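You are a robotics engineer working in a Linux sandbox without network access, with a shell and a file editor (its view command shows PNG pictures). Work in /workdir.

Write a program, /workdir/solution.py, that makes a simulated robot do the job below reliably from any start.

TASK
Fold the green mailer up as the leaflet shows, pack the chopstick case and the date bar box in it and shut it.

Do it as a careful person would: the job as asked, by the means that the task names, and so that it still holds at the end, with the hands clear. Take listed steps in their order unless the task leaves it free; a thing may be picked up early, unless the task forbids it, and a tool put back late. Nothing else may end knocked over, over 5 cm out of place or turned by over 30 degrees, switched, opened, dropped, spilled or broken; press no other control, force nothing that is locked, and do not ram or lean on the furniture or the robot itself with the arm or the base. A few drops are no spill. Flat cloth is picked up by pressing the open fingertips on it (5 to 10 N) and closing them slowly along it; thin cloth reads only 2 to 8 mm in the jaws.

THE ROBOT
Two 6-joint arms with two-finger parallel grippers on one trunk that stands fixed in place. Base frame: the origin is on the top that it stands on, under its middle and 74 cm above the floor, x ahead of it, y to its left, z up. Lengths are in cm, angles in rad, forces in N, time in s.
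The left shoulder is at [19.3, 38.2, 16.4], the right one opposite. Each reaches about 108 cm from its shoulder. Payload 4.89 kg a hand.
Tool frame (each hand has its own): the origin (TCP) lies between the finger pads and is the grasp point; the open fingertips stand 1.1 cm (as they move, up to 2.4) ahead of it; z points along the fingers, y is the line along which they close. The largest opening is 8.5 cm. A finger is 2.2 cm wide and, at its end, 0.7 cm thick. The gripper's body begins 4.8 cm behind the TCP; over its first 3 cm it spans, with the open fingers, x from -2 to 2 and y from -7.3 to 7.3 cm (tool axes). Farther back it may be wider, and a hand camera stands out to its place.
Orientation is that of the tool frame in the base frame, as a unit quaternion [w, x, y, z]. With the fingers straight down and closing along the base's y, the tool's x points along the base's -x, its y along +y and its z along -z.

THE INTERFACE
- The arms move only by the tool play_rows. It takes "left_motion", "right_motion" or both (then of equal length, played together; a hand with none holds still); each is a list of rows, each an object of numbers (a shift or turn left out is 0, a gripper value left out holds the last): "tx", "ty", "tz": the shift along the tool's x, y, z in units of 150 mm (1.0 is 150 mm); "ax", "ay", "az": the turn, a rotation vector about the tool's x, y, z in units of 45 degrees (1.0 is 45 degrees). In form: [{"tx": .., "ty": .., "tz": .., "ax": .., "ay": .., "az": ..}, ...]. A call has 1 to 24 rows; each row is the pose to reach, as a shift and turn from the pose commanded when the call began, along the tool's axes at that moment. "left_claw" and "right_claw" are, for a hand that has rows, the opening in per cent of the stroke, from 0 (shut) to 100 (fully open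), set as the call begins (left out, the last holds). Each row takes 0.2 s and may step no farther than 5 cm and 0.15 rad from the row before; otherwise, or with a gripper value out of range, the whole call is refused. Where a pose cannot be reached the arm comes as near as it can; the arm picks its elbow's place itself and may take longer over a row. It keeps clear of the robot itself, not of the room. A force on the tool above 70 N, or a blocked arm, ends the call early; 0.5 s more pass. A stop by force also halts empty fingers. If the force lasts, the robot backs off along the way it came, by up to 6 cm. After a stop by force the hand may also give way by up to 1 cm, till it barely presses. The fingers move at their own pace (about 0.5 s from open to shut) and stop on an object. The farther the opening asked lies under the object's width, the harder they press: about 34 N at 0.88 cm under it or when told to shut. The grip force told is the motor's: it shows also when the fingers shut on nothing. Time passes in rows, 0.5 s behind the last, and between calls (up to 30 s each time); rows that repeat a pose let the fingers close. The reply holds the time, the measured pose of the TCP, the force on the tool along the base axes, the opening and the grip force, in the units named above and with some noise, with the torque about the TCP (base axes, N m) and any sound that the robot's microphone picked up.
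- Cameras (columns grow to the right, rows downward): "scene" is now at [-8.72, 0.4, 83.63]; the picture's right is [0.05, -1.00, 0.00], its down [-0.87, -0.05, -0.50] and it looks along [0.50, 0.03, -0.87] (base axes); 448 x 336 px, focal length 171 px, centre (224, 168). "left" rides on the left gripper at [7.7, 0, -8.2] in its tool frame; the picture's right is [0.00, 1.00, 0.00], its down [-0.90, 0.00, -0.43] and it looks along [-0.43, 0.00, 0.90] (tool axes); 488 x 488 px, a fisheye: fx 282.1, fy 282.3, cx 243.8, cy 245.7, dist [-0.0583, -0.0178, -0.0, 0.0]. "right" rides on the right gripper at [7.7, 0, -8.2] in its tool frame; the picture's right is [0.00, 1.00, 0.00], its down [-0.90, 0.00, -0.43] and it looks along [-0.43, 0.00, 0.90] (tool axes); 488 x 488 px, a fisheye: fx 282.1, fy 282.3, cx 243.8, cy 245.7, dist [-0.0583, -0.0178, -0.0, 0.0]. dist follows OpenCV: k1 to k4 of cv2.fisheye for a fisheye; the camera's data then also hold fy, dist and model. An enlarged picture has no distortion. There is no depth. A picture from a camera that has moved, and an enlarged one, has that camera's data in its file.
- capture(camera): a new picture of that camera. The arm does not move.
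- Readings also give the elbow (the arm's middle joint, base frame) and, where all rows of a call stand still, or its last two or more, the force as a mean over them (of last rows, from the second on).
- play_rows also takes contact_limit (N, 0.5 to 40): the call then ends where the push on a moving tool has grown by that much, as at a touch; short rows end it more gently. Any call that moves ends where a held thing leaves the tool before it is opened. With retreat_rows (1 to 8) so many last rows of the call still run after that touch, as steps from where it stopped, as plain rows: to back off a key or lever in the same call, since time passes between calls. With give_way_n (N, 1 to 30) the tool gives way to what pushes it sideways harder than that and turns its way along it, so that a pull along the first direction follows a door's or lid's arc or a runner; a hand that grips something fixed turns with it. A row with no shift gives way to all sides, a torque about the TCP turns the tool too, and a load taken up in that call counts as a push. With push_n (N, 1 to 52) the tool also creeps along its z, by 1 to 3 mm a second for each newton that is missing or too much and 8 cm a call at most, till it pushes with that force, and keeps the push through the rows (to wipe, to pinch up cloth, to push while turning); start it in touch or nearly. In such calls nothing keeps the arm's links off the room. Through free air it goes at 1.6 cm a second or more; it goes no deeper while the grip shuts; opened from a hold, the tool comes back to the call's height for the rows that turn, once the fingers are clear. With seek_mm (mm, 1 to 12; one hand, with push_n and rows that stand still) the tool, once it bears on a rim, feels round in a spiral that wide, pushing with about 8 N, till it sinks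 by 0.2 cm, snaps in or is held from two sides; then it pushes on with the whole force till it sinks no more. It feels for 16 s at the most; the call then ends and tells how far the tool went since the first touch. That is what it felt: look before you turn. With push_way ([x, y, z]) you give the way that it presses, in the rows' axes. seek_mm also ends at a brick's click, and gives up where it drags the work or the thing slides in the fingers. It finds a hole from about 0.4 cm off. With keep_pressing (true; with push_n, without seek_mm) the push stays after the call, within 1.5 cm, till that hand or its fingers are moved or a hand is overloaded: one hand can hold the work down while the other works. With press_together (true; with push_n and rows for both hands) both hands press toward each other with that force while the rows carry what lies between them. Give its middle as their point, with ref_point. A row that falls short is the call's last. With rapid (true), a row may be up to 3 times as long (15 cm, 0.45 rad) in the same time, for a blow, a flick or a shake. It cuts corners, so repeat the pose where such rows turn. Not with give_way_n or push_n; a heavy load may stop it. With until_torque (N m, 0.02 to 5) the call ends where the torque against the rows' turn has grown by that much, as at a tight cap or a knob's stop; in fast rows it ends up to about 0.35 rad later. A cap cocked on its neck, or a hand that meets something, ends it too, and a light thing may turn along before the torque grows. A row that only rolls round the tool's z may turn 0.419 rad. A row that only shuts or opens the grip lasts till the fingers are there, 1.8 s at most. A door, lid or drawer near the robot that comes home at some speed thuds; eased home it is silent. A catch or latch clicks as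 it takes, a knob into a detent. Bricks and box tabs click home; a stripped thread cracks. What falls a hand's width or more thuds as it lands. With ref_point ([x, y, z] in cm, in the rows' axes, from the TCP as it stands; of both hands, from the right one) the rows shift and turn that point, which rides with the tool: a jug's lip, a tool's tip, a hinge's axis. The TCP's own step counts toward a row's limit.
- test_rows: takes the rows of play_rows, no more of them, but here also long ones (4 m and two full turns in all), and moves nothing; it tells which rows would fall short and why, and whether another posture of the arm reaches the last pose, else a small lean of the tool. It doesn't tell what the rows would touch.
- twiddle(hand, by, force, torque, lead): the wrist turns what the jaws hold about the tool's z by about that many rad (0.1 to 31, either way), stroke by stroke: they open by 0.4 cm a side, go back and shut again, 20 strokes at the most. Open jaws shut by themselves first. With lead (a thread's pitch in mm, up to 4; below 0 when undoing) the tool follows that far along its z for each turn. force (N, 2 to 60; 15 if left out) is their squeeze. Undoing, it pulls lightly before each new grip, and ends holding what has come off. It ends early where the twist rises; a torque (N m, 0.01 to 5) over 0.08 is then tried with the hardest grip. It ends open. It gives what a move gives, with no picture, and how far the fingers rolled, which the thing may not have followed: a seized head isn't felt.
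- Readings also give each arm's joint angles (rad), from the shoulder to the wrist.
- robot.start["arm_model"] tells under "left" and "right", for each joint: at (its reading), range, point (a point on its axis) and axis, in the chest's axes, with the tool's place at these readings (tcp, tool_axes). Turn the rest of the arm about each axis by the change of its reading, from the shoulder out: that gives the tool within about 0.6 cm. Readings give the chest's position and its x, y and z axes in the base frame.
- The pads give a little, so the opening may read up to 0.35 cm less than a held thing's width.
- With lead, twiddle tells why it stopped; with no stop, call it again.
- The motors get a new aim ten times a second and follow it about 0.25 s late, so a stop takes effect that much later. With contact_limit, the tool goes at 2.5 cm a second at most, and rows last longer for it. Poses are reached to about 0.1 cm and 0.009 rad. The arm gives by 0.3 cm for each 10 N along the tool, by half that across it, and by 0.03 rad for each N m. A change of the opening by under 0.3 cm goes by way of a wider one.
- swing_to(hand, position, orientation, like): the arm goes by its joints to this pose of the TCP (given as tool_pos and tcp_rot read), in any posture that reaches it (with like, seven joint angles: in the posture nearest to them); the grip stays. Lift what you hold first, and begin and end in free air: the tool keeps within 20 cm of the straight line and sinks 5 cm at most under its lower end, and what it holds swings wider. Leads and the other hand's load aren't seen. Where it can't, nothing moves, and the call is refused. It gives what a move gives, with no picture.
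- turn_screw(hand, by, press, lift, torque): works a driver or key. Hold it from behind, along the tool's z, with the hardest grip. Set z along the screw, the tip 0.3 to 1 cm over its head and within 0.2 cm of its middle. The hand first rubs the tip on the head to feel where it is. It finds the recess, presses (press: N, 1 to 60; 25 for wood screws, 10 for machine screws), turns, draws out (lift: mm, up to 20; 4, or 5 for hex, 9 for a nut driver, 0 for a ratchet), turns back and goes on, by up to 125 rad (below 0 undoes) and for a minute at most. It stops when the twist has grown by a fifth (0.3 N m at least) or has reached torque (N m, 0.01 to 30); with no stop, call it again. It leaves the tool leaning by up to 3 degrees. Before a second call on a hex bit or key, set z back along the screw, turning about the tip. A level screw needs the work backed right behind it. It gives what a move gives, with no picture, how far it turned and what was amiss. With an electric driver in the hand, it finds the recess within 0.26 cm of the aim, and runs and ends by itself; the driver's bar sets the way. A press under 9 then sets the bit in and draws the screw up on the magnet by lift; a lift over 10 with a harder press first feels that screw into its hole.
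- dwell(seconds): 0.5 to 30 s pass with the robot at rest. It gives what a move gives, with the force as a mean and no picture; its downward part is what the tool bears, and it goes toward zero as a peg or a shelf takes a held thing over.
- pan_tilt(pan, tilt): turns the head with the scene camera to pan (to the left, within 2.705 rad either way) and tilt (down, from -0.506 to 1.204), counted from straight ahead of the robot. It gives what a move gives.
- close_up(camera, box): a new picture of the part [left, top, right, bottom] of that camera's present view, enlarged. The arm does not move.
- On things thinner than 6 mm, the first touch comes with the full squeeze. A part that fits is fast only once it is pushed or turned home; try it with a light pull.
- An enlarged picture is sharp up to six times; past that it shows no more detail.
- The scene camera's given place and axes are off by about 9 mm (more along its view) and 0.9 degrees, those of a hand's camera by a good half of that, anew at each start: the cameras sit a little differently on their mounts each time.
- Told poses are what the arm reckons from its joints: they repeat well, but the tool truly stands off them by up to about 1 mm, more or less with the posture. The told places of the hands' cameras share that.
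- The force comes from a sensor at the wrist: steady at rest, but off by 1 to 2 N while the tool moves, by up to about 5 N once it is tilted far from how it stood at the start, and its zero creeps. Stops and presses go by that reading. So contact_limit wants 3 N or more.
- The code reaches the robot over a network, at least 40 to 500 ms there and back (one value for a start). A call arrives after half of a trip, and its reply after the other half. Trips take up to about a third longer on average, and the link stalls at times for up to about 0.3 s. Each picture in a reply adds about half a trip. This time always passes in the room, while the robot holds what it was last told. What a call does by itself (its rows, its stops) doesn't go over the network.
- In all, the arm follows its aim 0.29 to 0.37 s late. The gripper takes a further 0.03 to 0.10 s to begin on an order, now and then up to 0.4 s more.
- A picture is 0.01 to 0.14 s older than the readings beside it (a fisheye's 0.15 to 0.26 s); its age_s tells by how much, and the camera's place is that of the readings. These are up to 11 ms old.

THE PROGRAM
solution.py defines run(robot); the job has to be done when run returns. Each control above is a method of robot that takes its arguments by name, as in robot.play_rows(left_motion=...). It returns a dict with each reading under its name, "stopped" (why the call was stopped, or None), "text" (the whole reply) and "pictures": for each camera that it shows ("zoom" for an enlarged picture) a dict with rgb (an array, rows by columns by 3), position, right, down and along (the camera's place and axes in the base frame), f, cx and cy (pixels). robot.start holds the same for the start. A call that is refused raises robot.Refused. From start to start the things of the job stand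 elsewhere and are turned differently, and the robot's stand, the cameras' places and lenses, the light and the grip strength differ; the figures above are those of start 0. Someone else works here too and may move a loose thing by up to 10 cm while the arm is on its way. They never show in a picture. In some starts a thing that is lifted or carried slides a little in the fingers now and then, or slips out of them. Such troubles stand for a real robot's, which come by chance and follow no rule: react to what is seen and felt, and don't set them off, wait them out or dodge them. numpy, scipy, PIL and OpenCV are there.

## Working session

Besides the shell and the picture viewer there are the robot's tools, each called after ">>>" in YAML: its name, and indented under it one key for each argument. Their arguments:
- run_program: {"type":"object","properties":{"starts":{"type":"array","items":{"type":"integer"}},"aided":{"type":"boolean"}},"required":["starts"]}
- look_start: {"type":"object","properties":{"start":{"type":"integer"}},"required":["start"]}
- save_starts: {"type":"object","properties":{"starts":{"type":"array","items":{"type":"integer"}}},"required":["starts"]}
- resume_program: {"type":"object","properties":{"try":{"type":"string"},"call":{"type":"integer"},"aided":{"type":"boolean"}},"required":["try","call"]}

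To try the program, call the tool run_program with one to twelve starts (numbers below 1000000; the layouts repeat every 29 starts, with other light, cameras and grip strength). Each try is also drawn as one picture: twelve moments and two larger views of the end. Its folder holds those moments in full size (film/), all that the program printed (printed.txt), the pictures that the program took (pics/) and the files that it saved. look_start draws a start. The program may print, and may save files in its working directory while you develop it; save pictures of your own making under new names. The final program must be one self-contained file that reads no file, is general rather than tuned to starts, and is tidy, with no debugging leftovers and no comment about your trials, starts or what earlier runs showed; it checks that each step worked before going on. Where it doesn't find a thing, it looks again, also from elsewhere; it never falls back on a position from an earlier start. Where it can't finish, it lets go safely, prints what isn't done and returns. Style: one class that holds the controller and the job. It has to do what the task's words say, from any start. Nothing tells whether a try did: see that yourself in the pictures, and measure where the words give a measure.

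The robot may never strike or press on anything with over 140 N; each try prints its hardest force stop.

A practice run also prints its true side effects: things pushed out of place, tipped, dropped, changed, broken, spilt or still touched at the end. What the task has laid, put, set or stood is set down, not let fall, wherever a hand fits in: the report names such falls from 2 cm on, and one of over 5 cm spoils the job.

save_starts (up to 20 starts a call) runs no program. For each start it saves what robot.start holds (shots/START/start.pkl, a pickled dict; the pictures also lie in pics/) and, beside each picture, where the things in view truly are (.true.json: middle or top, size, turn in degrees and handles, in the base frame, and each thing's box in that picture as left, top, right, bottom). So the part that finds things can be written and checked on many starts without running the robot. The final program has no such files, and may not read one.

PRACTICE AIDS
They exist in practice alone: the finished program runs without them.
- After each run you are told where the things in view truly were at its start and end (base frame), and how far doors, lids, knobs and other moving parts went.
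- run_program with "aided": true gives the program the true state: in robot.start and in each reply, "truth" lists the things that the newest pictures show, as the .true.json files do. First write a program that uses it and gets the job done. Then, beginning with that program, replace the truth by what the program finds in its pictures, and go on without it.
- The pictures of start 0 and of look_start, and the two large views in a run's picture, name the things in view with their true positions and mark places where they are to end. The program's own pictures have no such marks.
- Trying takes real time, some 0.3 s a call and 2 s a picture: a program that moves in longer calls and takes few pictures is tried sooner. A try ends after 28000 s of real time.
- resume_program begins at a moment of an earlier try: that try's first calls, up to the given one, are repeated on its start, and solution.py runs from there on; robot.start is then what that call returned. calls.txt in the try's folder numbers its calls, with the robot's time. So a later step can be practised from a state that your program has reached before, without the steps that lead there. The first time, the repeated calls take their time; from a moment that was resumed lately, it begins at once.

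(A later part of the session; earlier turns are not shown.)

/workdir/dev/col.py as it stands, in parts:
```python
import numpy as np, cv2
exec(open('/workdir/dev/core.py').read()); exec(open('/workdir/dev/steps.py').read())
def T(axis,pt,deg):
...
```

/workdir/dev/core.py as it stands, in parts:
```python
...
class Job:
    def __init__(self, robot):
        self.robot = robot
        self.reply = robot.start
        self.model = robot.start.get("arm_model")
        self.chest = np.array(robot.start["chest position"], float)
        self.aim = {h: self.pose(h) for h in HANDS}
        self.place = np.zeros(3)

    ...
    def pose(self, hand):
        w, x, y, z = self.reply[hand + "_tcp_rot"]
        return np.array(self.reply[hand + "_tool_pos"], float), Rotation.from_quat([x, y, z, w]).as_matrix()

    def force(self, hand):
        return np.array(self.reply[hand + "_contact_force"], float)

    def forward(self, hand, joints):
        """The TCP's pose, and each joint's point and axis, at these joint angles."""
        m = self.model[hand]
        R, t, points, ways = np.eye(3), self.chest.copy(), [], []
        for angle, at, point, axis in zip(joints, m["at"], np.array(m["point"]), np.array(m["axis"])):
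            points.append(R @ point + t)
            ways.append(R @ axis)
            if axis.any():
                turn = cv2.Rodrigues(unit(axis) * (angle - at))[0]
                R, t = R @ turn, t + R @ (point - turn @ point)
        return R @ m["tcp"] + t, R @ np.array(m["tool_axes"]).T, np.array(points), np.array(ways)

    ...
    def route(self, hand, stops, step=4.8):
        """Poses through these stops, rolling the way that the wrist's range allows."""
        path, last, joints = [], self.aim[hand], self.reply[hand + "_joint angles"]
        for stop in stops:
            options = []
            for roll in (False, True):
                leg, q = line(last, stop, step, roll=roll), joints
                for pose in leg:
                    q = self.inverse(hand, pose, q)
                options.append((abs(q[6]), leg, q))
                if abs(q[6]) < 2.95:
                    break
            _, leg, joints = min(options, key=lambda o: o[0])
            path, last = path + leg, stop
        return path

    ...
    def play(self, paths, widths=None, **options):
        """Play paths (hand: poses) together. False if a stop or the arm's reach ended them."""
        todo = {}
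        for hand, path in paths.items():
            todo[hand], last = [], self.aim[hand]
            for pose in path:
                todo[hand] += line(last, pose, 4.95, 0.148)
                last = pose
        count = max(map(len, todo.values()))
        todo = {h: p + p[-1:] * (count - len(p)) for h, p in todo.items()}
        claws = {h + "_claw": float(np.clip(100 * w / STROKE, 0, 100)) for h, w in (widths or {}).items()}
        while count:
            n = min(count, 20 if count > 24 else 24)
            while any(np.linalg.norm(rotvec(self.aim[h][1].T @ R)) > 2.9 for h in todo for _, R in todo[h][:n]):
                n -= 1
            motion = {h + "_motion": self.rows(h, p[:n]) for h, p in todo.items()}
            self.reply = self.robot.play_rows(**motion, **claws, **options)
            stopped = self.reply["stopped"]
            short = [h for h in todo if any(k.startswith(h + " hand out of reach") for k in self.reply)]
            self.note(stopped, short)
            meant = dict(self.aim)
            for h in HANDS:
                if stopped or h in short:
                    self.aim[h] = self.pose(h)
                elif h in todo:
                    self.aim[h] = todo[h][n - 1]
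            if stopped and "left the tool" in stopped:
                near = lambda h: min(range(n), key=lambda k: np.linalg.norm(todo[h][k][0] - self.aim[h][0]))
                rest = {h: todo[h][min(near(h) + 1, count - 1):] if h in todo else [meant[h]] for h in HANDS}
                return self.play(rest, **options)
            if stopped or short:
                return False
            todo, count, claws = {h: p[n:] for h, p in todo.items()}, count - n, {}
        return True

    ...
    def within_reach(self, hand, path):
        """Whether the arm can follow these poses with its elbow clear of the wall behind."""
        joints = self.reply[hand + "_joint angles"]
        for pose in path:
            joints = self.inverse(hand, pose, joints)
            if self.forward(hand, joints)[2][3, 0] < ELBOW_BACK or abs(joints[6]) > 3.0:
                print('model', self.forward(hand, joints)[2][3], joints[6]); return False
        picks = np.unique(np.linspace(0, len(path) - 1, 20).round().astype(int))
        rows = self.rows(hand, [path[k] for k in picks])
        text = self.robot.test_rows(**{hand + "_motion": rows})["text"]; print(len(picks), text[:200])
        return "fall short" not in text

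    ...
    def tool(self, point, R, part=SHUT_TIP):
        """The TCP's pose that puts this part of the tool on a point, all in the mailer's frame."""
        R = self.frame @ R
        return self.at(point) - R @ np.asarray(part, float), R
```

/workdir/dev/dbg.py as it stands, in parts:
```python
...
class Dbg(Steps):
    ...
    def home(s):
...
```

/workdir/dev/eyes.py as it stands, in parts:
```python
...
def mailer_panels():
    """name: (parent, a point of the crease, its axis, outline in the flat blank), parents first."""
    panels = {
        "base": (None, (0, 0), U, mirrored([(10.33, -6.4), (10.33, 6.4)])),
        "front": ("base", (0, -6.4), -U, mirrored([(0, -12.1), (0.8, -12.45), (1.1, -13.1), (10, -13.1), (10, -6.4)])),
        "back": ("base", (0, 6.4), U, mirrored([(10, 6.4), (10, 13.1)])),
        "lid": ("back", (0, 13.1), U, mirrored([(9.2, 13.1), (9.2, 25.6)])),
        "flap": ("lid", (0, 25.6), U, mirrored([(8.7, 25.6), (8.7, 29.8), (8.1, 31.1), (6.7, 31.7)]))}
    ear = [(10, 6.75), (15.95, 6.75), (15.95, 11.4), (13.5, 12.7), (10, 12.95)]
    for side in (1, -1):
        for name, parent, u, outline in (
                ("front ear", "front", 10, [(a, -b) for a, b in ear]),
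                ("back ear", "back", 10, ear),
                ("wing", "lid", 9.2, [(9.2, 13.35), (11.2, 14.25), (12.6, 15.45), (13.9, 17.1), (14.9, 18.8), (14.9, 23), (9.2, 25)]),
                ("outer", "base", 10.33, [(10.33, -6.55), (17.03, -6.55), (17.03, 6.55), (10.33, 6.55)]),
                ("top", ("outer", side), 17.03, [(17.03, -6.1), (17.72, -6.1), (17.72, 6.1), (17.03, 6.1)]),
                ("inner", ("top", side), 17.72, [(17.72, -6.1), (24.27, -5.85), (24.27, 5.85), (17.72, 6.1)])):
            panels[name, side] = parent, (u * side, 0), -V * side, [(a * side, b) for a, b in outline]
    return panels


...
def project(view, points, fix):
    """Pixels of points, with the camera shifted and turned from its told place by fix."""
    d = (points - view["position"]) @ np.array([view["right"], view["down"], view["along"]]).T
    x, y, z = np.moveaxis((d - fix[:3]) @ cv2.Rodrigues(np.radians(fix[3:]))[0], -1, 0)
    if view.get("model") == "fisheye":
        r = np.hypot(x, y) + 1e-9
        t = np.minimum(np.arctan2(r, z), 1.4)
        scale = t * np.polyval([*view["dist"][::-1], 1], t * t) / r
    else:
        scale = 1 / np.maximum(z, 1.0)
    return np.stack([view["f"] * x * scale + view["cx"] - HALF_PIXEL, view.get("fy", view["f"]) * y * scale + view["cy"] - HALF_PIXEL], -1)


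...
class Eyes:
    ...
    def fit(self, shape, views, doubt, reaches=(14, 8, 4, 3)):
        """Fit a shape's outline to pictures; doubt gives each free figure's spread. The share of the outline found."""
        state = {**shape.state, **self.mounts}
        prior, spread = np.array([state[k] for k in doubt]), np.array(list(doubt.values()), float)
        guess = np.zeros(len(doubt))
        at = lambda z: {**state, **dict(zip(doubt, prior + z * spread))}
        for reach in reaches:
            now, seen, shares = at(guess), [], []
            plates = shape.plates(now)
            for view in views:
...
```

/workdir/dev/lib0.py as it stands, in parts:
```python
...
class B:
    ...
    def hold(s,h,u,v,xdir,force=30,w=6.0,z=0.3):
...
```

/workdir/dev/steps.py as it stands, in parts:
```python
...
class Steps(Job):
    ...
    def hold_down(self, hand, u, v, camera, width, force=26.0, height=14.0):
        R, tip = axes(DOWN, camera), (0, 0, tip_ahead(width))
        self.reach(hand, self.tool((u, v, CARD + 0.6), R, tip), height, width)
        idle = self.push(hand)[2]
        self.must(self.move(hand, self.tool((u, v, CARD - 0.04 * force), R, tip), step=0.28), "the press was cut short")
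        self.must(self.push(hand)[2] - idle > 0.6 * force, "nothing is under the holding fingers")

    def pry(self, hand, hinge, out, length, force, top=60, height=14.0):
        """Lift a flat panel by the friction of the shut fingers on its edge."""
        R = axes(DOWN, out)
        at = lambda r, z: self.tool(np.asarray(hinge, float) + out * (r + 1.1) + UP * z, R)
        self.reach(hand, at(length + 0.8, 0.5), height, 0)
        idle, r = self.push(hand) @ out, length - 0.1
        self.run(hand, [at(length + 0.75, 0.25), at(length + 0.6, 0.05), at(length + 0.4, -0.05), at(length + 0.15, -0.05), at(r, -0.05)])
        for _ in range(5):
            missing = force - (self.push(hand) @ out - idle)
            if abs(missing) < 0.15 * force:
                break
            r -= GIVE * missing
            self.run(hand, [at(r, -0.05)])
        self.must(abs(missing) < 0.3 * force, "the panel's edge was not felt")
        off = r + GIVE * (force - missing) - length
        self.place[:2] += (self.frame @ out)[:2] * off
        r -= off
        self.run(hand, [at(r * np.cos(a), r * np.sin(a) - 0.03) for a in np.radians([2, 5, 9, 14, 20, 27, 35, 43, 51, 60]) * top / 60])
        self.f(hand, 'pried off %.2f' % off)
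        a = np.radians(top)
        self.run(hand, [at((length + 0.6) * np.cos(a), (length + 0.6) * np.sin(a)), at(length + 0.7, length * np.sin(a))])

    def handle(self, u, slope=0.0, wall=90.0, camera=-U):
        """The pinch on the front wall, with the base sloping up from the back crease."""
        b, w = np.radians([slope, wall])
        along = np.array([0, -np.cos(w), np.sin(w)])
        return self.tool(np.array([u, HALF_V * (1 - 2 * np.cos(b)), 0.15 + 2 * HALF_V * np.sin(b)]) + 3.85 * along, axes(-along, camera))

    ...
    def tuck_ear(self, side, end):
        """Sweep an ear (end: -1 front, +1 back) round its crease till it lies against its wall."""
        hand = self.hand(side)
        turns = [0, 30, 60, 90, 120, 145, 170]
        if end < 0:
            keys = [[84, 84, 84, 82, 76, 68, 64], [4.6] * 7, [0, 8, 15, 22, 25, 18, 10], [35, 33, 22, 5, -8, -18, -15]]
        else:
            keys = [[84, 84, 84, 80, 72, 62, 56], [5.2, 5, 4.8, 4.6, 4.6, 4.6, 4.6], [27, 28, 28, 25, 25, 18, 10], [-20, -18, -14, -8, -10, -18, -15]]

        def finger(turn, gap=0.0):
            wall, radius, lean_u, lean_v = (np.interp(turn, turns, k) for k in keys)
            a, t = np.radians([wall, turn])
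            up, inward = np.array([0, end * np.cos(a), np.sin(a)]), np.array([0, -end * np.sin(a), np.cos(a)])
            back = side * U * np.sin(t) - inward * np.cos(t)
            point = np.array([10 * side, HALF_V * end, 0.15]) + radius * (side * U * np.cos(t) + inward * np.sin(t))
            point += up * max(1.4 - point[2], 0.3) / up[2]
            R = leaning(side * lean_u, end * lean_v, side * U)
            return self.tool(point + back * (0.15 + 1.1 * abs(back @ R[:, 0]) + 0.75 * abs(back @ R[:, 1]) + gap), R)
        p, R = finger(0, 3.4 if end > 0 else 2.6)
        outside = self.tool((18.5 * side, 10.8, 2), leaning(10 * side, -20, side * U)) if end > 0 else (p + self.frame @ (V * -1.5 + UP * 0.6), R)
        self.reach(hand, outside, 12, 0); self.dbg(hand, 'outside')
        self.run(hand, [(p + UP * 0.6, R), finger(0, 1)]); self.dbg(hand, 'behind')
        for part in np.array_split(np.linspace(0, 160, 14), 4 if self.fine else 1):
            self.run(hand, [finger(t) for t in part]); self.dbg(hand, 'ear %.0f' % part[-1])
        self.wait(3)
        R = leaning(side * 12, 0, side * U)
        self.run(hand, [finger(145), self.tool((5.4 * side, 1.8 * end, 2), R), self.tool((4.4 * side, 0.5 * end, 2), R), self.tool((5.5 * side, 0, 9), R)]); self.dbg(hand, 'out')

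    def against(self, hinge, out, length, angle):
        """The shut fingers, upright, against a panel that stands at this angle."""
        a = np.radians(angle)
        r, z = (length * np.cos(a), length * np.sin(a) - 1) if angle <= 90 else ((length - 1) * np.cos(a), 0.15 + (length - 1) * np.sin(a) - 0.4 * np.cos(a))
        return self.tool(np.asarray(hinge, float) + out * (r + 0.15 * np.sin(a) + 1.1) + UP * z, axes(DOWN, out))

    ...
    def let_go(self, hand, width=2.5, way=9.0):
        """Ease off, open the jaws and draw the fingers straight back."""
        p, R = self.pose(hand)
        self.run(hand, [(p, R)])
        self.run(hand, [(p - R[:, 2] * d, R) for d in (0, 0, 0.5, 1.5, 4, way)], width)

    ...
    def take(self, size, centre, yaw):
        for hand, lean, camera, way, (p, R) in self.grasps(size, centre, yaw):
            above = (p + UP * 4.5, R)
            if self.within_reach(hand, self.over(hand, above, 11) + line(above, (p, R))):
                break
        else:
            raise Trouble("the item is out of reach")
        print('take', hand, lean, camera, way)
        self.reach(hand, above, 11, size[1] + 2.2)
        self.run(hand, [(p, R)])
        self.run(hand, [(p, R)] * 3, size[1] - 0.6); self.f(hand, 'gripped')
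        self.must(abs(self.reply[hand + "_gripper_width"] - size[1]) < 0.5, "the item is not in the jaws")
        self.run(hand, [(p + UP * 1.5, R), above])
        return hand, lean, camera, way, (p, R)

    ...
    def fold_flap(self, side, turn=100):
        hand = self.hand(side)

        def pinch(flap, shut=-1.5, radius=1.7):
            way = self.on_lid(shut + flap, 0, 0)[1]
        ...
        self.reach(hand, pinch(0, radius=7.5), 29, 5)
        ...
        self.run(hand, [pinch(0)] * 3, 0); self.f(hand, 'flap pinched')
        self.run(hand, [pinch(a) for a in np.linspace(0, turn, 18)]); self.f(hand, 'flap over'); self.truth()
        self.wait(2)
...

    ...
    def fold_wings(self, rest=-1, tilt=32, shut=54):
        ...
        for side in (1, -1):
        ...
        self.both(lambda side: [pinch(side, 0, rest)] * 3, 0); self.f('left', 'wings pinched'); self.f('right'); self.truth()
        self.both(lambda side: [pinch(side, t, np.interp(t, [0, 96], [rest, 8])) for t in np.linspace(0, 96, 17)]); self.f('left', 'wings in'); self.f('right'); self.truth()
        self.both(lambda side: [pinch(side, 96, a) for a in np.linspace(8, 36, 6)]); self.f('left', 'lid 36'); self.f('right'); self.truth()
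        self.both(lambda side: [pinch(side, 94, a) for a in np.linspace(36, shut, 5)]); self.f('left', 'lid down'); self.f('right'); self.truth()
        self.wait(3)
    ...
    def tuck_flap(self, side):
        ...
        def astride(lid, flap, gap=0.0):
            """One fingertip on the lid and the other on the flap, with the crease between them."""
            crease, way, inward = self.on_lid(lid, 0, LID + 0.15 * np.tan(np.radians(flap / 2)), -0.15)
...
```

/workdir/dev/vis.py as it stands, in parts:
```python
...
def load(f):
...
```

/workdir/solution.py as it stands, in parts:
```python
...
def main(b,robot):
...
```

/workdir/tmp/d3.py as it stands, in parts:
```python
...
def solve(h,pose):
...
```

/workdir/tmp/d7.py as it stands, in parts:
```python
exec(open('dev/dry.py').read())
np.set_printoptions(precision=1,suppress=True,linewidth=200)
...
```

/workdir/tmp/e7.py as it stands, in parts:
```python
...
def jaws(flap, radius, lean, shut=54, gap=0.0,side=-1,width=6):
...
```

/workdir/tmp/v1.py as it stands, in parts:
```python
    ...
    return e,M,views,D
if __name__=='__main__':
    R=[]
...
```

```bash
cd /workdir; mkdir -p old; cp dev/core.py dev/steps.py dev/eyes.py dev/dbg.py dev/dry.py old/; cat > dev/a_head.py <<'E'
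"""Fold the green mailer, pack the chopstick case and the date bar box in it, and shut it.

Lengths are in cm. The mailer's own frame has u along its length, v toward its lid and z up from the table;
a side is +1 or -1 along u. Creases are named by the panel that they carry, and their angles are in degrees.
"""
from types import SimpleNamespace

import cv2
import numpy as np
from scipy.ndimage import map_coordinates
from scipy.optimize import least_squares
from scipy.spatial.transform import Rotation

HANDS = ("left", "right")
U, V, UP = np.eye(3)
DOWN = -UP
PLACE = ("x", "y", "yaw")

STROKE = 8.5
SHUT_TIP = (0.0, 0.0, 2.4)
GIVE = 0.035  # cm that the arm yields for each newton
CLEAR_OF_FOOT = 34.0  # a hand in transit keeps so far from its arm's foot
ELBOW_BACK = -21.0  # the elbows stay ahead of this, clear of the wall behind
ROLL_RANGE = 2.92

CARD = 0.3
HALF_U, HALF_V, WALL, LID = 10.33, 6.4, 6.7, 12.5
BENCH = (30.0, 0.0, 90.0)  # where both arms reach all round the mailer and its lid clears the mast
PACK_LEAN = 25

Trouble = RuntimeError


# ---- geometry

def unit(v):
    v = np.asarray(v, float)
    return v / np.linalg.norm(v)


def spin(axis, degrees):
    return cv2.Rodrigues(unit(axis) * np.radians(degrees))[0]


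def rotvec(R):
    return Rotation.from_matrix(R).as_rotvec()


def sin(degrees):
    return np.sin(np.radians(degrees))


def cos(degrees):
    return np.cos(np.radians(degrees))


def wrap(degrees, period=360):
    return (degrees + period / 2) % period - period / 2


def sweep(a, b, step):
    return np.linspace(a, b, int(np.ceil(abs(b - a) / step)) + 1)


def axes(z, x):
    """Tool axes with the fingers along z and the camera's side as near to x as can be."""
    z = unit(z)
    x = unit(np.asarray(x, float) - z * np.dot(x, z))
    return np.column_stack([x, np.cross(z, x), z])


def leaning(u, v, camera):
    """Tool axes with the wrist leaning by these degrees toward u and v."""
    return axes([-sin(u) / cos(u), -sin(v) / cos(v), -1], camera)


def tip(width):
    """The point between the fingertips at this opening, in the tool's frame."""
    return np.array([0, 0, 1.1 + 0.94 * (np.sqrt(5.706 ** 2 - (width / 2 - 0.51) ** 2) - 4.3)])


def shifted(pose, by):
    return pose[0] + by, pose[1]


def line(a, b, step=4.8, turn=0.14, long_way=False):
    """Poses from a (left out) to b; the tool may roll the long way round its own z."""
    tilt = np.cross(a[1][:, 2], b[1][:, 2])
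    size = np.arctan2(np.linalg.norm(tilt), a[1][:, 2] @ b[1][:, 2])
    tilt = tilt / (np.linalg.norm(tilt) + 1e-12) * size
    rest = (cv2.Rodrigues(tilt)[0] @ a[1]).T @ b[1]
    roll = np.arctan2(rest[1, 0], rest[0, 0])
    if long_way:
        roll -= 2 * np.pi * np.sign(roll)
    n = int(max(1, np.ceil(max(np.linalg.norm(b[0] - a[0]) / step, np.hypot(size, roll) / turn) - 1e-6)))
    return [(a[0] + (b[0] - a[0]) * t, cv2.Rodrigues(tilt * t)[0] @ a[1] @ cv2.Rodrigues(UP * roll * t)[0])
            for t in np.arange(1, n + 1) / n]


# ---- the things: hinged plates of one colour

def mirrored(half):
    return half + [(-u, v) for u, v in half[::-1]]


def make_thing(name, colour, thickness, panels, **more):
    """panels: name -> (parent, a point of its crease, the crease's axis, its outline when flat), parents first."""
    rims = {}
    for key, (_, _, _, outline) in panels.items():
        corners = np.array(outline, float)
        rims[key] = np.vstack([np.linspace(a, b, int(np.linalg.norm(b - a) / 0.8) + 2)[:-1]
                               for a, b in zip(corners, np.roll(corners, -1, 0))])
    state = dict.fromkeys([*PLACE, "z", *panels], 0.0)
    return SimpleNamespace(name=name, colour=colour, thickness=thickness, panels=panels, rims=rims, state=state, **more)


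def make_item(name, colour, length, width, height):
    body = None, (0, 0), U, mirrored([(length / 2, -width / 2), (length / 2, width / 2)])
    return make_thing(name, colour, height, {"body": body}, length=length, width=width)


def make_mailer():
    panels = {
        "base": (None, (0, 0), U, mirrored([(10.33, -6.4), (10.33, 6.4)])),
        "front": ("base", (0, -6.4), -U, mirrored([(0.01, -12.1), (0.8, -12.45), (1.1, -13.1), (10, -13.1), (10, -6.4)])),
        "back": ("base", (0, 6.4), U, mirrored([(10, 6.4), (10, 13.1)])),
        "lid": ("back", (0, 13.1), U, mirrored([(9.2, 13.1), (9.2, 25.6)])),
        "flap": ("lid", (0, 25.6), U, mirrored([(8.7, 25.6), (8.7, 29.8), (8.1, 31.1), (6.7, 31.7)]))}
    ear = [(10, 6.75), (15.95, 6.75), (15.95, 11.4), (13.5, 12.7), (10, 12.95)]
    wing = [(9.2, 13.35), (11.2, 14.25), (12.6, 15.45), (13.9, 17.1), (14.9, 18.8), (14.9, 23), (9.2, 25)]
    for side in (1, -1):
        for name, parent, outline in (
                ("front ear", "front", [(u, -v) for u, v in ear]),
                ("back ear", "back", ear),
                ("wing", "lid", wing),
                ("outer", "base", [(10.33, -6.55), (17.03, -6.55), (17.03, 6.55), (10.33, 6.55)]),
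                ("top", ("outer", side), [(17.03, -6.1), (17.72, -6.1), (17.72, 6.1), (17.03, 6.1)]),
                ("inner", ("top", side), [(17.72, -6.1), (24.27, -5.85), (24.27, 5.85), (17.72, 6.1)])):
            panels[name, side] = parent, (outline[0][0] * side, 0), -V * side, [(u * side, v) for u, v in outline]
    return make_thing("the mailer", "green", CARD, panels)


def plates(thing, state, marks=None):
    """Each plate's rim (or other marks on it), on its lower and on its upper face, in the base frame."""
    frames, faces = {None: (spin(UP, state["yaw"]), np.array([state["x"], state["y"], state["z"]]))}, []
    for name, (parent, crease, axis, _) in thing.panels.items():
        (R, t), turn = frames[parent], spin(axis, state[name])
        crease = np.array([*crease, thing.thickness / 2])
        R, t = frames[name] = R @ turn, t + R @ (crease - turn @ crease)
        lower = (marks or thing.rims)[name] @ R[:, :2].T + t
        faces.append(np.array([lower, lower + R[:, 2] * thing.thickness]))
    return faces


def points_of(thing):
    return np.hstack(plates(thing, thing.state))[1]


# ---- pictures

def project(view, points, mounts):
    """Pixels of points; mounts tells how far each camera is shifted and turned from its told place."""
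    fix = np.array([mounts[view["camera"], k] for k in range(6)])
    seen = (points - view["position"]) @ np.array([view["right"], view["down"], view["along"]]).T
    x, y, z = np.moveaxis((seen - fix[:3]) @ cv2.Rodrigues(np.radians(fix[3:]))[0], -1, 0)
    if view.get("model") == "fisheye":
        radius = np.hypot(x, y) + 1e-9
        angle = np.minimum(np.arctan2(radius, z), 1.4)
        scale = angle * np.polyval([*view["dist"][::-1], 1], angle ** 2) / radius
    else:
        scale = 1 / np.maximum(z, 1.0)
    return np.stack([view["f"] * x * scale + view["cx"], view.get("fy", view["f"]) * y * scale + view["cy"]], -1) - 0.5


def shades(view, colour):
    """How much each pixel has of a thing's colour, and of the ground behind that thing, from 0 to 1."""
    if "shades" not in view:
        r, g, b = np.moveaxis(cv2.GaussianBlur(np.float32(view["rgb"]), (0, 0), 0.7), -1, 0)
        cool, warm = (g - r) / (g + r + 12), (g - b) / (g + b + 12)
        view["shades"] = {name: np.float32(np.clip(value, 0, 1)) for name, value in (
            ("green", (cool + 0.01) / 0.11 * (warm > 0.01)),
            ("red", (-cool - 0.17) / 0.14 * (warm < 0.3)),
            ("yellow", (warm - 0.25) / 0.13 * (cool > -0.22) * (cool < 0.03)),
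            ("wood", (cool < -0.025) & (cool > -0.2) & (warm > 0.04) & (warm < 0.3)))}
    own, wood, green = (view["shades"][name] for name in (colour, "wood", "green"))
    return own, wood if colour == "green" else np.maximum(wood, green)


def pick(image, pixels):
    return map_coordinates(image, [pixels[..., 1], pixels[..., 0]], order=1)


def silhouette(view, outlines, fine=1):
    """The mask of plates whose rims lie at these pixels, so many times finer than the picture."""
    mask = np.zeros(np.array(view["rgb"].shape[:2]) * fine, np.uint8)
    for pixels in outlines:
        lower, upper = np.int32((np.clip(pixels, -3000, 3000) * fine + (fine - 1) / 2) * 16)
        for polygon in (lower, upper, *np.stack([lower, upper, np.roll(upper, 1, 0), np.roll(lower, 1, 0)], 1)):
            cv2.fillPoly(mask, [polygon], 1, shift=4)
    return mask


def outline_marks(view, faces, mounts):
    """The rim points that lie on the thing's outline in a picture: their numbers, pixels and outward ways."""
    outlines = [project(view, face, mounts) for face in faces]
    mask, normals = silhouette(view, outlines, 3), []
    for pixels in outlines:
        ahead = np.roll(pixels, -1, 1) - pixels
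        ahead /= np.linalg.norm(ahead, axis=2, keepdims=True) + 1e-9
        straight = (ahead * np.roll(ahead, 1, 1)).sum(2, keepdims=True) > 0.95
        normals.append(ahead[..., ::-1] * [1, -1] * straight)
    spots, normals = np.hstack(outlines).reshape(-1, 2), np.hstack(normals).reshape(-1, 2)
    free = [np.all([pick(mask, 3 * (spots + way * d * normals) + 1) == 0 for d in (0.9, 2.5, 4)], 0) for way in (1, -1)]
    inside = np.all((spots > 4) & (spots < np.array(view["rgb"].shape[1::-1]) - 5), 1)
    which = np.flatnonzero((free[0] != free[1]) & inside)
    return which, spots[which], (normals * np.where(free[0], 1, -1)[:, None])[which]


def find_edges(view, colour, spots, normals, reach):
    """Along each normal: whether the colour gives way to the ground, where, and whether the picture denies it."""
    steps = np.arange(-reach - 3, reach + 4)
    own, ground = (pick(image, spots[:, None] + steps[:, None] * normals[:, None]) for image in shades(view, colour))
    drop = np.minimum(own[:, 1:-5] - own[:, 5:-1], np.maximum(ground[:, 5:-1], ground[:, 6:]))
    drop *= (own[:, 2:-4] >= 0.5) & (own[:, 3:-3] < 0.5)
    best = np.argmax(np.minimum(drop, 0.6) - 0.2 * abs(steps[3:-3]) / reach, 1)
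    rows = np.arange(len(spots))
    inner, outer = own[rows, best + 2], own[rows, best + 3]
    offsets = steps[best + 2] + (inner - 0.5) / np.maximum(inner - outer, 1e-3)
    found = drop[rows, best] > 0.5
    denied = ~found & ((own.min(1) > 0.5) | (ground.min(1) > 0.5))
    return found, spots + offsets[:, None] * normals, denied


E
cat > dev/b_arms.py <<'E'
class Job:
    def __init__(self, robot):
        self.robot = robot
        self.reply = robot.start
        self.model = robot.start["arm_model"]
        self.chest = np.array(robot.start["chest position"], float)
        self.aim = {hand: self.pose(hand) for hand in HANDS}
        self.heard = ""
        self.mounts = {(camera, k): 0.0 for camera in ("scene", *HANDS) for k in range(6)}
        self.head = robot.start["pictures"]["scene"]
        self.mailer = make_mailer()
        self.folds = self.mailer.state
        self.bar = make_item("the date bar box", "yellow", 10.5, 4.6, 2.0)
        self.case = make_item("the chopstick case", "red", 14.0, 3.4, 1.9)
        self.table_front = None

    @staticmethod
    def must(done, what):
        if not done:
            raise Trouble(what)

    # ---- the arms

    def pose(self, hand):
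        w, x, y, z = self.reply[hand + "_tcp_rot"]
        return np.array(self.reply[hand + "_tool_pos"], float), Rotation.from_quat([x, y, z, w]).as_matrix()

    def opening(self, hand):
        return self.reply[hand + "_gripper_width"]

    def foot(self, hand):
        return np.array([*(self.chest + self.model[hand]["point"][0])[:2], 0.0])

    def forward(self, hand, joints):
        """The TCP's pose, and each joint's point and axis, at these joint angles."""
        arm = self.model[hand]
        R, t, points, ways = np.eye(3), self.chest, [], []
        for angle, at, point, axis in zip(joints, arm["at"], np.array(arm["point"]), np.array(arm["axis"])):
            points.append(R @ point + t)
            ways.append(R @ axis)
            turn = cv2.Rodrigues(axis * (angle - at))[0]
            R, t = R @ turn, t + R @ (point - turn @ point)
        return R @ arm["tcp"] + t, R @ np.array(arm["tool_axes"]).T, np.array(points), np.array(ways)

    def follow(self, hand, poses, joints=None):
        """The joint angles at each of these poses in turn."""
        joints = np.array(self.reply[hand + "_joint angles"] if joints is None else joints, float)
        track = []
        for goal, turned in poses:
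            for _ in range(12):
                p, R, points, ways = self.forward(hand, joints)
                miss = np.r_[goal - p, 30 * rotvec(turned @ R.T)]
                if np.linalg.norm(miss) < 0.05:
                    break
                J = np.hstack([np.cross(ways, p - points), 30 * ways]).T
                joints = joints + np.clip(J.T @ np.linalg.solve(J @ J.T + 0.3 * np.eye(6), miss), -0.4, 0.4)
            track.append(joints)
        return track

    def route(self, hand, stops, step=4.8):
        """Poses from the hand's aim through these stops, rolling the way that the wrist's range allows."""
        path, last, joints = [], self.aim[hand], None
        for stop in stops:
            options = []
            for long_way in (False, True):
                leg = line(last, stop, step, long_way=long_way)
                options.append((leg, self.follow(hand, leg, joints)[-1]))
                if abs(options[0][1][6]) < ROLL_RANGE + 0.05:
                    break
            leg, joints = min(options, key=lambda option: abs(option[1][6]))
            path, last = path + leg, stop
        return path

    def over(self, hand, stops, height):
        """Poses that go up to a height, round the arm's own foot, down to the first stop and on through the rest."""
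        ends = [(np.r_[p[:2], max(p[2], height)], R) for p, R in (self.aim[hand], stops[0])]
        rise = line(self.aim[hand], ends[0])
        across, foot = self.route(hand, ends)[len(rise):], self.foot(hand)
        radii = [np.linalg.norm((p - foot)[:2]) for p, _ in ends]
        for k, (p, R) in enumerate(across):
            out = (p - foot) * [1, 1, 0]
            least = min(np.interp(k + 1, [0, len(across)], radii), CLEAR_OF_FOOT)
            across[k] = p + unit(out) * max(least - np.linalg.norm(out), 0), R
        path = (rise if ends[0][0][2] > self.aim[hand][0][2] else []) + across
        for stop in stops:
            if np.linalg.norm(stop[0] - path[-1][0]) > 1e-6 or not np.allclose(stop[1], path[-1][1]):
                path += line(path[-1], stop)
        return path

    def rows(self, hand, poses):
        p0, R0 = self.aim[hand]
        keys = ("tx", "ty", "tz", "ax", "ay", "az")
        return [dict(zip(keys, map(float, np.r_[R0.T @ (p - p0) / 15, rotvec(R0.T @ R) / (np.pi / 4)]))) for p, R in poses]

    def take_reply(self, reply):
        self.reply = reply
        self.heard += str(reply.get("heard", ""))

    def play(self, paths, width=None, **options):
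        """Play paths (hand: poses) together. False if a stop or the arm's reach ended them."""
        todo = {}
        for hand, path in paths.items():
            todo[hand] = [row for a, b in zip([self.aim[hand], *path], path) for row in line(a, b, 4.95, 0.148)]
        count = max(map(len, todo.values()))
        todo = {hand: path + path[-1:] * (count - len(path)) for hand, path in todo.items()}
        claws = {} if width is None else {hand + "_claw": float(np.clip(100 * width / STROKE, 0, 100)) for hand in paths}
        while count:
            n = min(count, 20 if count > 24 else 24)
            while any(np.linalg.norm(rotvec(self.aim[h][1].T @ R)) > 2.9 for h in todo for _, R in todo[h][:n]):
                n -= 1
            motions = {hand + "_motion": self.rows(hand, path[:n]) for hand, path in todo.items()}
            self.take_reply(self.robot.play_rows(**motions, **claws, **options))
            stopped, meant = self.reply["stopped"], dict(self.aim)
            short = [hand for hand in todo if any(key.startswith(hand + " hand out of reach") for key in self.reply)]
            #D self.note(stopped, short)
            for hand in HANDS:
                if stopped or hand in short:
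                    self.aim[hand] = self.pose(hand)
                elif hand in todo:
                    self.aim[hand] = todo[hand][n - 1]
            if stopped and "left the tool" in stopped:
                rest = {hand: [pose] for hand, pose in meant.items()}
                for hand, path in todo.items():
                    done = np.argmin([np.linalg.norm(p - self.aim[hand][0]) for p, _ in path[:n]])
                    rest[hand] = path[min(done + 1, count - 1):]
                return self.play(rest, **options)
            if stopped or short:
                return False
            todo, count, claws = {hand: path[n:] for hand, path in todo.items()}, count - n, {}
        return True

    def go(self, hand, poses, width=None):
        self.must(self.play({hand: list(poses)}, width), "a move of the %s hand was cut short" % hand)

    def go_both(self, paths, width=None):
        self.must(self.play(paths, width), "a move of both hands was cut short")

    def grip(self, hand, width):
        self.go(hand, [self.aim[hand]] * 3, width)

    def reach(self, hand, pose, height=14.0, width=None):
        """Go to a pose by way of a height, and make up for what the arm then stands off its aim."""
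        self.go(hand, self.over(hand, [pose], height), width)
        p, R = self.pose(hand)
        if np.linalg.norm(p - pose[0]) > 0.12 or np.linalg.norm(rotvec(R.T @ pose[1])) > 0.012:
            self.aim[hand] = p, R
            self.go(hand, [pose])

    def rise(self, hand, height, width=None):
        self.go(hand, [shifted(self.aim[hand], UP * max(height - self.aim[hand][0][2], 0))], width)

    def let_go(self, hand, width=2.5, way=9.0):
        """Ease off, open the jaws and draw the fingers straight back."""
        pose = self.pose(hand)
        self.go(hand, [pose])
        self.go(hand, [shifted(pose, -pose[1][:, 2] * d) for d in (0, 0, 0.5, 1.5, 4, way)], width)

    def wait(self, seconds):
        self.take_reply(self.robot.dwell(seconds=seconds))

    def within_reach(self, hand, path):
        """Whether the arm can follow these poses, clear of itself, the mailer and the wall behind."""
        card = points_of(self.mailer)
        card = card[card[:, 2] > 1.0]
        for (p, R), joints in zip(path, self.follow(hand, path)):
            if self.forward(hand, joints)[2][3, 0] < ELBOW_BACK or abs(joints[6]) > ROLL_RANGE + 0.08:
                #D print('   model: elbow, roll', self.forward(hand, joints)[2][3], joints[6])
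                return False
            for centre, radius in (((0, 0, -1), 4.5), ((0, 0, -7), 7.5), ((7, 0, -9), 4.5), ((0, 0, -15), 6), ((0, 0, -24), 8)):
                if np.any(np.linalg.norm(card - p - R @ centre, axis=1) < radius):
                    #D print('   model: meets the mailer')
                    return False
        picks = np.unique(np.linspace(0, len(path) - 1, 24).round().astype(int))
        text = self.robot.test_rows(**{hand + "_motion": self.rows(hand, [path[k] for k in picks])})["text"]
        #D if "fall short" in text: print('   ', len(picks), text[:150])
        return "fall short" not in text

    # ---- the mailer's frame

    @property
    def frame(self):
        return spin(UP, self.folds["yaw"])

    def at(self, point):
        return np.array([self.folds["x"], self.folds["y"], 0.0]) + self.frame @ np.asarray(point, float)

    def local(self, points):
        return (points - self.at((0, 0, 0))) @ self.frame

    def tool(self, point, R, part=SHUT_TIP):
        """The TCP's pose that puts this part of the tool on a point, all in the mailer's frame."""
        R = self.frame @ R
        return self.at(point) - R @ np.asarray(part, float), R

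    def push(self, hand):
        return self.frame.T @ self.reply[hand + "_contact_force"]

    def hand(self, side):
        return HANDS[int(side * sin(self.folds["yaw"]) < 0)]

    def park(self, *sides):
        """Take hands to where they are out of the way and their cameras see the mailer."""
        for side in sides:
            self.reach(self.hand(side), self.tool((18 * side, -8, 19), axes(DOWN, side * U)))

    # ---- seeing

    def snap(self, camera):
        reply = self.robot.capture(camera=camera)
        #D self.got(reply)
        return self.as_view(reply["pictures"][camera], camera)

    @staticmethod
    def as_view(picture, camera):
        return {**picture, "position": np.array(picture["position"], float), "camera": camera}

    def zoom(self, thing, margin=7):
        """An enlarged picture of a thing from the head."""
        points = np.vstack([points_of(thing) + [margin * a, margin * b, 0] for a in (1, -1) for b in (1, -1)])
        pixels = project(self.head, points, self.mounts)
        size = np.array(self.head["rgb"].shape[1::-1])
        box = np.r_[np.clip(pixels.min(0), 0, size - 40), np.clip(pixels.max(0), 40, size)]
        reply = self.robot.close_up(camera="scene", box=[int(value) for value in box])
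        #D self.got(reply)
        return self.as_view(reply["pictures"]["zoom"], "scene")

    def search(self, thing, views, xs, ys, yaws):
        """Put a thing where it best covers its colour; how much of it the pictures show there, added up."""
        marks = {name: 0.8 * rim + 0.2 * rim.mean(0) for name, rim in thing.rims.items()}
        body = np.hstack(plates(thing, {**thing.state, **dict.fromkeys(PLACE, 0)}, marks))[1]
        body = body[::max(len(body) // 130, 1)]
        places = np.stack(np.meshgrid(xs, ys, [0.0]), -1).reshape(-1, 1, 3)
        evidence, best = [np.subtract(*shades(view, thing.colour)) for view in views], -np.inf
        for yaw in yaws:
            points = places + body @ spin(UP, yaw).T
            scores = sum(pick(image, project(view, points, self.mounts)).mean(1) for image, view in zip(evidence, views))
            if scores.max() > best:
                best = scores.max()
                thing.state.update(zip(PLACE, (*places[scores.argmax(), 0, :2], yaw)))
        return best

    def fit(self, thing, views, doubt, reaches=(12, 6, 3)):
        """Fit a thing's outline to pictures; doubt gives each free figure's spread.

        Gives the share of the visible outline that agrees, in the picture where that is least.
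        """
        state = {**thing.state, **self.mounts}
        prior, spread = np.array([state[key] for key in doubt]), np.array(list(doubt.values()), float)
        guess = np.zeros(len(doubt))

        def figures(z):
            return {**state, **dict(zip(doubt, prior + z * spread))}

        def misses(z):
            now = figures(z)
            points = np.hstack(plates(thing, now)).reshape(-1, 3)
            off = np.concatenate([((project(view, points[which], now) - spots) * normals).sum(1)
                                  for view, which, spots, normals in seen])
            return np.r_[np.sign(off) * np.sqrt(np.log1p((4 * off / reach) ** 2)), z]
        for reach in reaches:
            now, seen, counts = figures(guess), [], []
            for view in views:
                which, spots, normals = outline_marks(view, plates(thing, now), now)
                found, spots, denied = find_edges(view, thing.colour, spots, normals, reach)
                seen.append((view, which[found], spots[found], normals[found]))
                counts.append((found.sum(), denied.sum()))
            guess = least_squares(misses, guess, max_nfev=8).x
        now = figures(guess)
        for known in (thing.state, self.mounts):
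            known.update({key: now[key] for key in known})
        #D self.counts = [(int(a), int(b)) for a, b in counts]
        return min([found / (found + denied) for found, denied in counts if found + denied > 14], default=0.0)

    def measure(self, views, crease, angles):
        """Keep the angle believed of a crease unless another one explains the pictures clearly better."""
        def cover(angle):
            faces, area = plates(self.mailer, {**self.folds, crease: angle}), 0.0
            for view in views:
                mask = silhouette(view, [project(view, face, self.mounts) for face in faces])
                pixel = np.linalg.norm(self.at((0, 0, 4)) - view["position"]) / view["f"]
                area += (mask * np.subtract(*shades(view, "green"))).sum() * pixel ** 2
            return area
        believed = self.folds[crease]
        self.folds[crease] = max([believed, *angles], key=lambda angle: cover(angle) - 0.06 * abs(angle - believed))

    def look(self, *creases, hands=HANDS):
        """Find the mailer again, and the angles of these creases. Gives how far it lay from where it was believed."""
        before, believed = points_of(self.mailer), dict(self.folds)
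        views = [self.zoom(self.mailer, 12), *map(self.snap, hands)]
        doubt = {"x": 1.0, "y": 1.0, "yaw": 3.0, **{name: 4.0 for name in self.mailer.panels if self.folds[name] > 5}}
        for lost in (False, True):
            if lost:
                self.folds.update(believed)
                self.search(self.mailer, views, believed["x"] + sweep(-13, 13, 1), believed["y"] + sweep(-13, 13, 1),
                            believed["yaw"] + sweep(-48, 48, 4))
            self.fit(self.mailer, views, doubt, (12, 6))
            for crease in creases:
                self.measure(views, crease, range(0, 131, 10))
            agreed = self.fit(self.mailer, views, {**doubt, **dict.fromkeys(creases, 8.0)}, (8, 4, 3))
            if agreed > 0.7:
                break
        #D self.looked(views, believed, creases, agreed, lost)
        self.must(agreed > 0.45, "the mailer is not as it should be")
        base = len(self.mailer.rims["base"])
        return np.linalg.norm(points_of(self.mailer) - before, axis=1)[:base].max()

E
cat > dev/c_job.py <<'E'
    def survey(self):
        """Find the flat blank, and by it how the three cameras sit on their mounts."""
        def spread(x, y, z, camera):
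            self.go_both({hand: self.over(hand, [(np.array([x, y * k, z]), axes(DOWN, camera * [1, k, 1]))], z)
                          for hand, k in zip(HANDS, (1, -1))}, 0)
        spread(42, 36, 26, V)
        self.take_reply(self.robot.pan_tilt(pan=0.0, tilt=1.15))
        for _ in range(3):
            self.mounts, views = dict.fromkeys(self.mounts, 0.0), []
            for pose in ((26, 14, 22, U), (32, 13, 22, -U), (30, 12, 22, V)):
                spread(*pose)
                views += map(self.snap, HANDS)
            self.head = self.snap("scene")
            self.search(self.mailer, [self.head], sweep(2, 44, 2), sweep(-40, 40, 2), range(0, 360, 6))
            views.append(self.zoom(self.mailer, 4))
            self.fit(self.mailer, views[-1:], {"x": 3, "y": 3, "yaw": 6})
            doubt = {"x": 3, "y": 3, "yaw": 4, **{key: 0.8 if key[0] == "scene" else 0.4 for key in self.mounts}}
            agreed = self.fit(self.mailer, views, doubt, (28, 14, 8, 4, 3))
            #D self.looked(views, self.folds, (), agreed, False)
            if agreed > 0.75:
                self.table_front = points_of(self.mailer)[:, 0].max()
                return
        raise Trouble("the flat mailer was not found")

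    def find(self, item):
        """Look for an item from where the hands are, then from over each arm's foot."""
        for lookout in (None, (40, 38, -0.5, 0), (34, 20, -0.5, 0), (38, 50, -0.5, 0.2)):
            if lookout:
                x, y, back, out = lookout
                self.go_both({hand: self.over(hand, [(np.array([x, y * k, 24.0]), axes((back, out * k, -0.87), -U))], 24)
                              for hand, k in zip(HANDS, (1, -1))})
            views = [self.snap(camera) for camera in ("scene", *HANDS)]
            item.state["z"] = 0.0
            shown = self.search(item, views, sweep(-8, 52, 1.2), sweep(-74, 74, 1.2), range(0, 180, 12))
            agreed = self.fit(item, views, {"x": 2, "y": 2, "yaw": 10}, (8, 4, 3))
            #D self.found(item, views, 'find %.2f %.2f' % (shown, agreed))
            if shown > 0.7 and agreed > 0.6:
                return
        raise Trouble(item.name + " was not found")

    # ---- taking and laying the items

    def grasp(self, item, hand, lean, shift, bank, way):
        """The TCP's pose that takes an item by its sides, the wrist leaning toward one end and away from the foot."""
        centre = np.array([item.state["x"], item.state["y"], 0.0])
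        along = spin(UP, item.state["yaw"]) @ U
        along *= np.sign(along @ way)
        across = np.cross(UP, along)
        across *= np.sign(across @ (centre - self.foot(hand)))
        back = along * sin(lean) + cos(lean) * (UP * cos(bank) + across * sin(bank))
        point = centre + along * shift * (item.length / 2 - 3.5) + UP * (0.3 + 1.1 * sin(lean) + (item.width / 2 + 1.5) * sin(bank))
        return point + back * tip(item.width)[2], axes(-back, -along)

    def grasps(self, item, hand, steep):
        """Ways to take an item, as (lean, shift, bank, way), the best first."""
        outward = unit(np.array([item.state["x"], item.state["y"], 0.0]) - self.foot(hand))
        along = spin(UP, item.state["yaw"]) @ U
        ways = [way for way in sorted((along, -along), key=lambda way: -way @ (outward + 0.5 * U)) if way[0] > -0.6]
        styles = [(PACK_LEAN, 0, 0)] + steep * [(40, 0, 0), (40, 0.5, 10), (50, 0.5, 0), (50, 1, 10), (60, 1, 0), (60, 1, 16), (68, 1, 20)]
        return [(*style, way) for style in styles for way in ways]

    def approach(self, hand, pose):
        """Stops that lead to a grasp from farther out than the arm's own foot."""
        outward = unit((pose[0] - self.foot(hand)) * [1, 1, 0])
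        room = np.clip(30 - np.linalg.norm((pose[0] - self.foot(hand))[:2]), 0, 9)
        return [shifted(pose, UP * 5 + outward * room), shifted(pose, UP * 3.4), pose]

    def plan(self, item, steep):
        """A hand and a way to take an item that the arm can reach, or None."""
        hand = HANDS[int(item.state["y"] < 0)]
        for style in self.grasps(item, hand, steep):
            if self.within_reach(hand, self.over(hand, self.approach(hand, self.grasp(item, hand, *style)), 14)):
                #D print('  plan', item.name, hand, style)
                return hand, style
        return None

    def holds(self, hand, item):
        return abs(self.opening(hand) - item.width) < 0.45

    def take(self, item, hand, style):
        """Take an item after a last look from close by. The grasp's pose, or None if it isn't in the jaws."""
        stops = self.approach(hand, self.grasp(item, hand, *style))
        self.go(hand, self.over(hand, stops[:2], 14), item.width + 2.4)
        view = self.snap(hand)
        agreed = self.fit(item, [view], {"x": 1, "y": 1, "yaw": 6}, (30, 14, 6))
        #D self.found(item, [view], 'hover %.2f' % agreed)
        pose = self.grasp(item, hand, *style)
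        if agreed > 0.6 and np.linalg.norm(pose[0] - stops[2][0]) < 2:
            self.go(hand, [shifted(pose, UP * 3.2)])
            if self.play({hand: [pose]}, contact_limit=10):
                self.grip(hand, item.width - 0.8)
                #D self.f(hand, 'gripped')
                self.go(hand, [shifted(pose, UP * 1.5)])
                if self.holds(hand, item):
                    self.go(hand, stops[1::-1])
                    return pose
                self.go(hand, [pose])
                self.grip(hand, item.width + 2.4)
        self.go(hand, stops[1::-1])
        return None

    def set_down(self, hand, pose):
        """Lower what is held till it stands, from a pose's height or a little above it."""
        self.go(hand, [shifted(pose, UP * 1.2)])
        if not self.play({hand: [shifted(pose, UP * h) for h in (0.8, 0.4, 0.1)]}, contact_limit=5):
            self.go(hand, [shifted(self.aim[hand], UP * 0.15)])

    def move_aside(self, item, hand, style):
        """Lay an item lengthwise ahead of its arm's foot, clear of the mailer and easy to take."""
        pose = self.take(item, hand, style)
        if pose is None:
            return
        other = self.bar if item is self.case else self.case
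        taken = np.vstack([points_of(self.mailer), points_of(other)])[:, :2]
        spots = [np.array([x, y * np.sign(self.foot(hand)[1]), 0.0]) for x, y in ((29, 34), (29, 40), (29, 46), (23, 26))]
        spot = max(spots, key=lambda spot: min(np.min((abs(taken - spot[:2]) - [item.length / 2, item.width / 2]).max(1)), 4))
        along = -pose[1][:, 0]
        turn = spin(UP, -wrap(item.state["yaw"] - np.degrees(np.arctan2(along[1], along[0])), 180) - np.degrees(np.arctan2(along[1], along[0])))
        pose = spot + turn @ (pose[0] - [item.state["x"], item.state["y"], 0]), turn @ pose[1]
        self.go(hand, self.over(hand, [shifted(pose, UP * 3)], pose[0][2] + 4))
        self.set_down(hand, pose)
        self.go(hand, [self.aim[hand]] * 2 + [shifted(pose, UP * 5)], item.width + 2)
        self.reach(hand, (spot + [1, 0, 18], axes((-sin(PACK_LEAN), 0, -cos(PACK_LEAN)), -U)))

    def ready(self, item, clear_bench=False):
        """Find an item, and move it aside first if it can't be taken as packing needs. The hand and its grasp."""
        for _ in range(5):
            self.find(item)
            x, y = (points_of(item) - [BENCH[0], BENCH[1], 0])[:, :2].T
            in_the_way = clear_bench and np.any((abs(y) < 22) | (abs(y) < 30) & (x > -12))
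            plan = self.plan(item, True)
            self.must(plan, item.name + " is out of reach")
            if plan[1][0] == PACK_LEAN and not in_the_way:
                return plan
            self.move_aside(item, *plan)
        raise Trouble(item.name + " could not be taken")

    def pack(self, item, v, bank):
        """Lay an item lengthwise on the mailer's floor."""
        for _ in range(4):
            hand, style = self.ready(item)
            if self.take(item, hand, style) is not None:
                break
        else:
            raise Trouble(item.name + " could not be taken")
        side = 1 if hand == self.hand(1) else -1
        R = spin(U, -bank) @ leaning(PACK_LEAN * side, 0, -side * U)
        low = CARD + 0.25 + 1.1 * sin(PACK_LEAN) + item.width / 2 * sin(bank)

        def at(u, v, z):
            return self.tool((u * side, v, z), R, tip(item.width))
        self.reach(hand, at(20, -4, 4), 4.5)
        self.look(hands=())
        self.go(hand, [at(20, -4, 10.5), at(4, -4, 10.5), at(0, -1.8, 10), at(0, -1.6, 6), at(0, v, 3.4)])
        self.set_down(hand, at(0, v, low))
        #D self.f(hand, 'set')
        self.go(hand, [self.aim[hand]] * 3 + [at(0, v, 3.4), at(0, -1.6, 6), at(0, -2.5, 10)], item.width + 0.5)
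        #D self.tell(hand)
        return side

    def shove_back(self, side, item):
        """Slide a packed item toward the back wall."""
        hand, R = self.hand(side), leaning(PACK_LEAN * side, 0, -V)

        def at(v, z):
            return self.tool((0, v - 1.1, z), R)
        self.reach(hand, self.tool((0, -6, 10), R), 10, 0)
        self.go(hand, [at(-3.4, 8), at(-3.4, 1.2)])
        #D self.f(hand, 'before')
        self.go(hand, [at(v, 1.2) for v in np.linspace(-3.4, HALF_V - 0.8 - item.width, 6)])
        #D self.f(hand, 'shoved')
        self.go(hand, [at(0, 1.4), at(-2, 4), at(-4, 10)])
        #D self.tell(hand)

    # ---- front and back walls

    def hold_down(self, hand, u, v, camera, width, force=26.0):
        """Pin the mailer to the table with the open fingertips."""
        def at(z):
            return self.tool((u, v, CARD + z), axes(DOWN, camera), tip(width))
        self.reach(hand, at(0.6), 14, width)
        idle = self.push(hand)[2]
        self.go(hand, self.route(hand, [at(-0.04 * force)], 0.28))
        self.must(self.push(hand)[2] - idle > 0.6 * force, "nothing is under the holding fingers")

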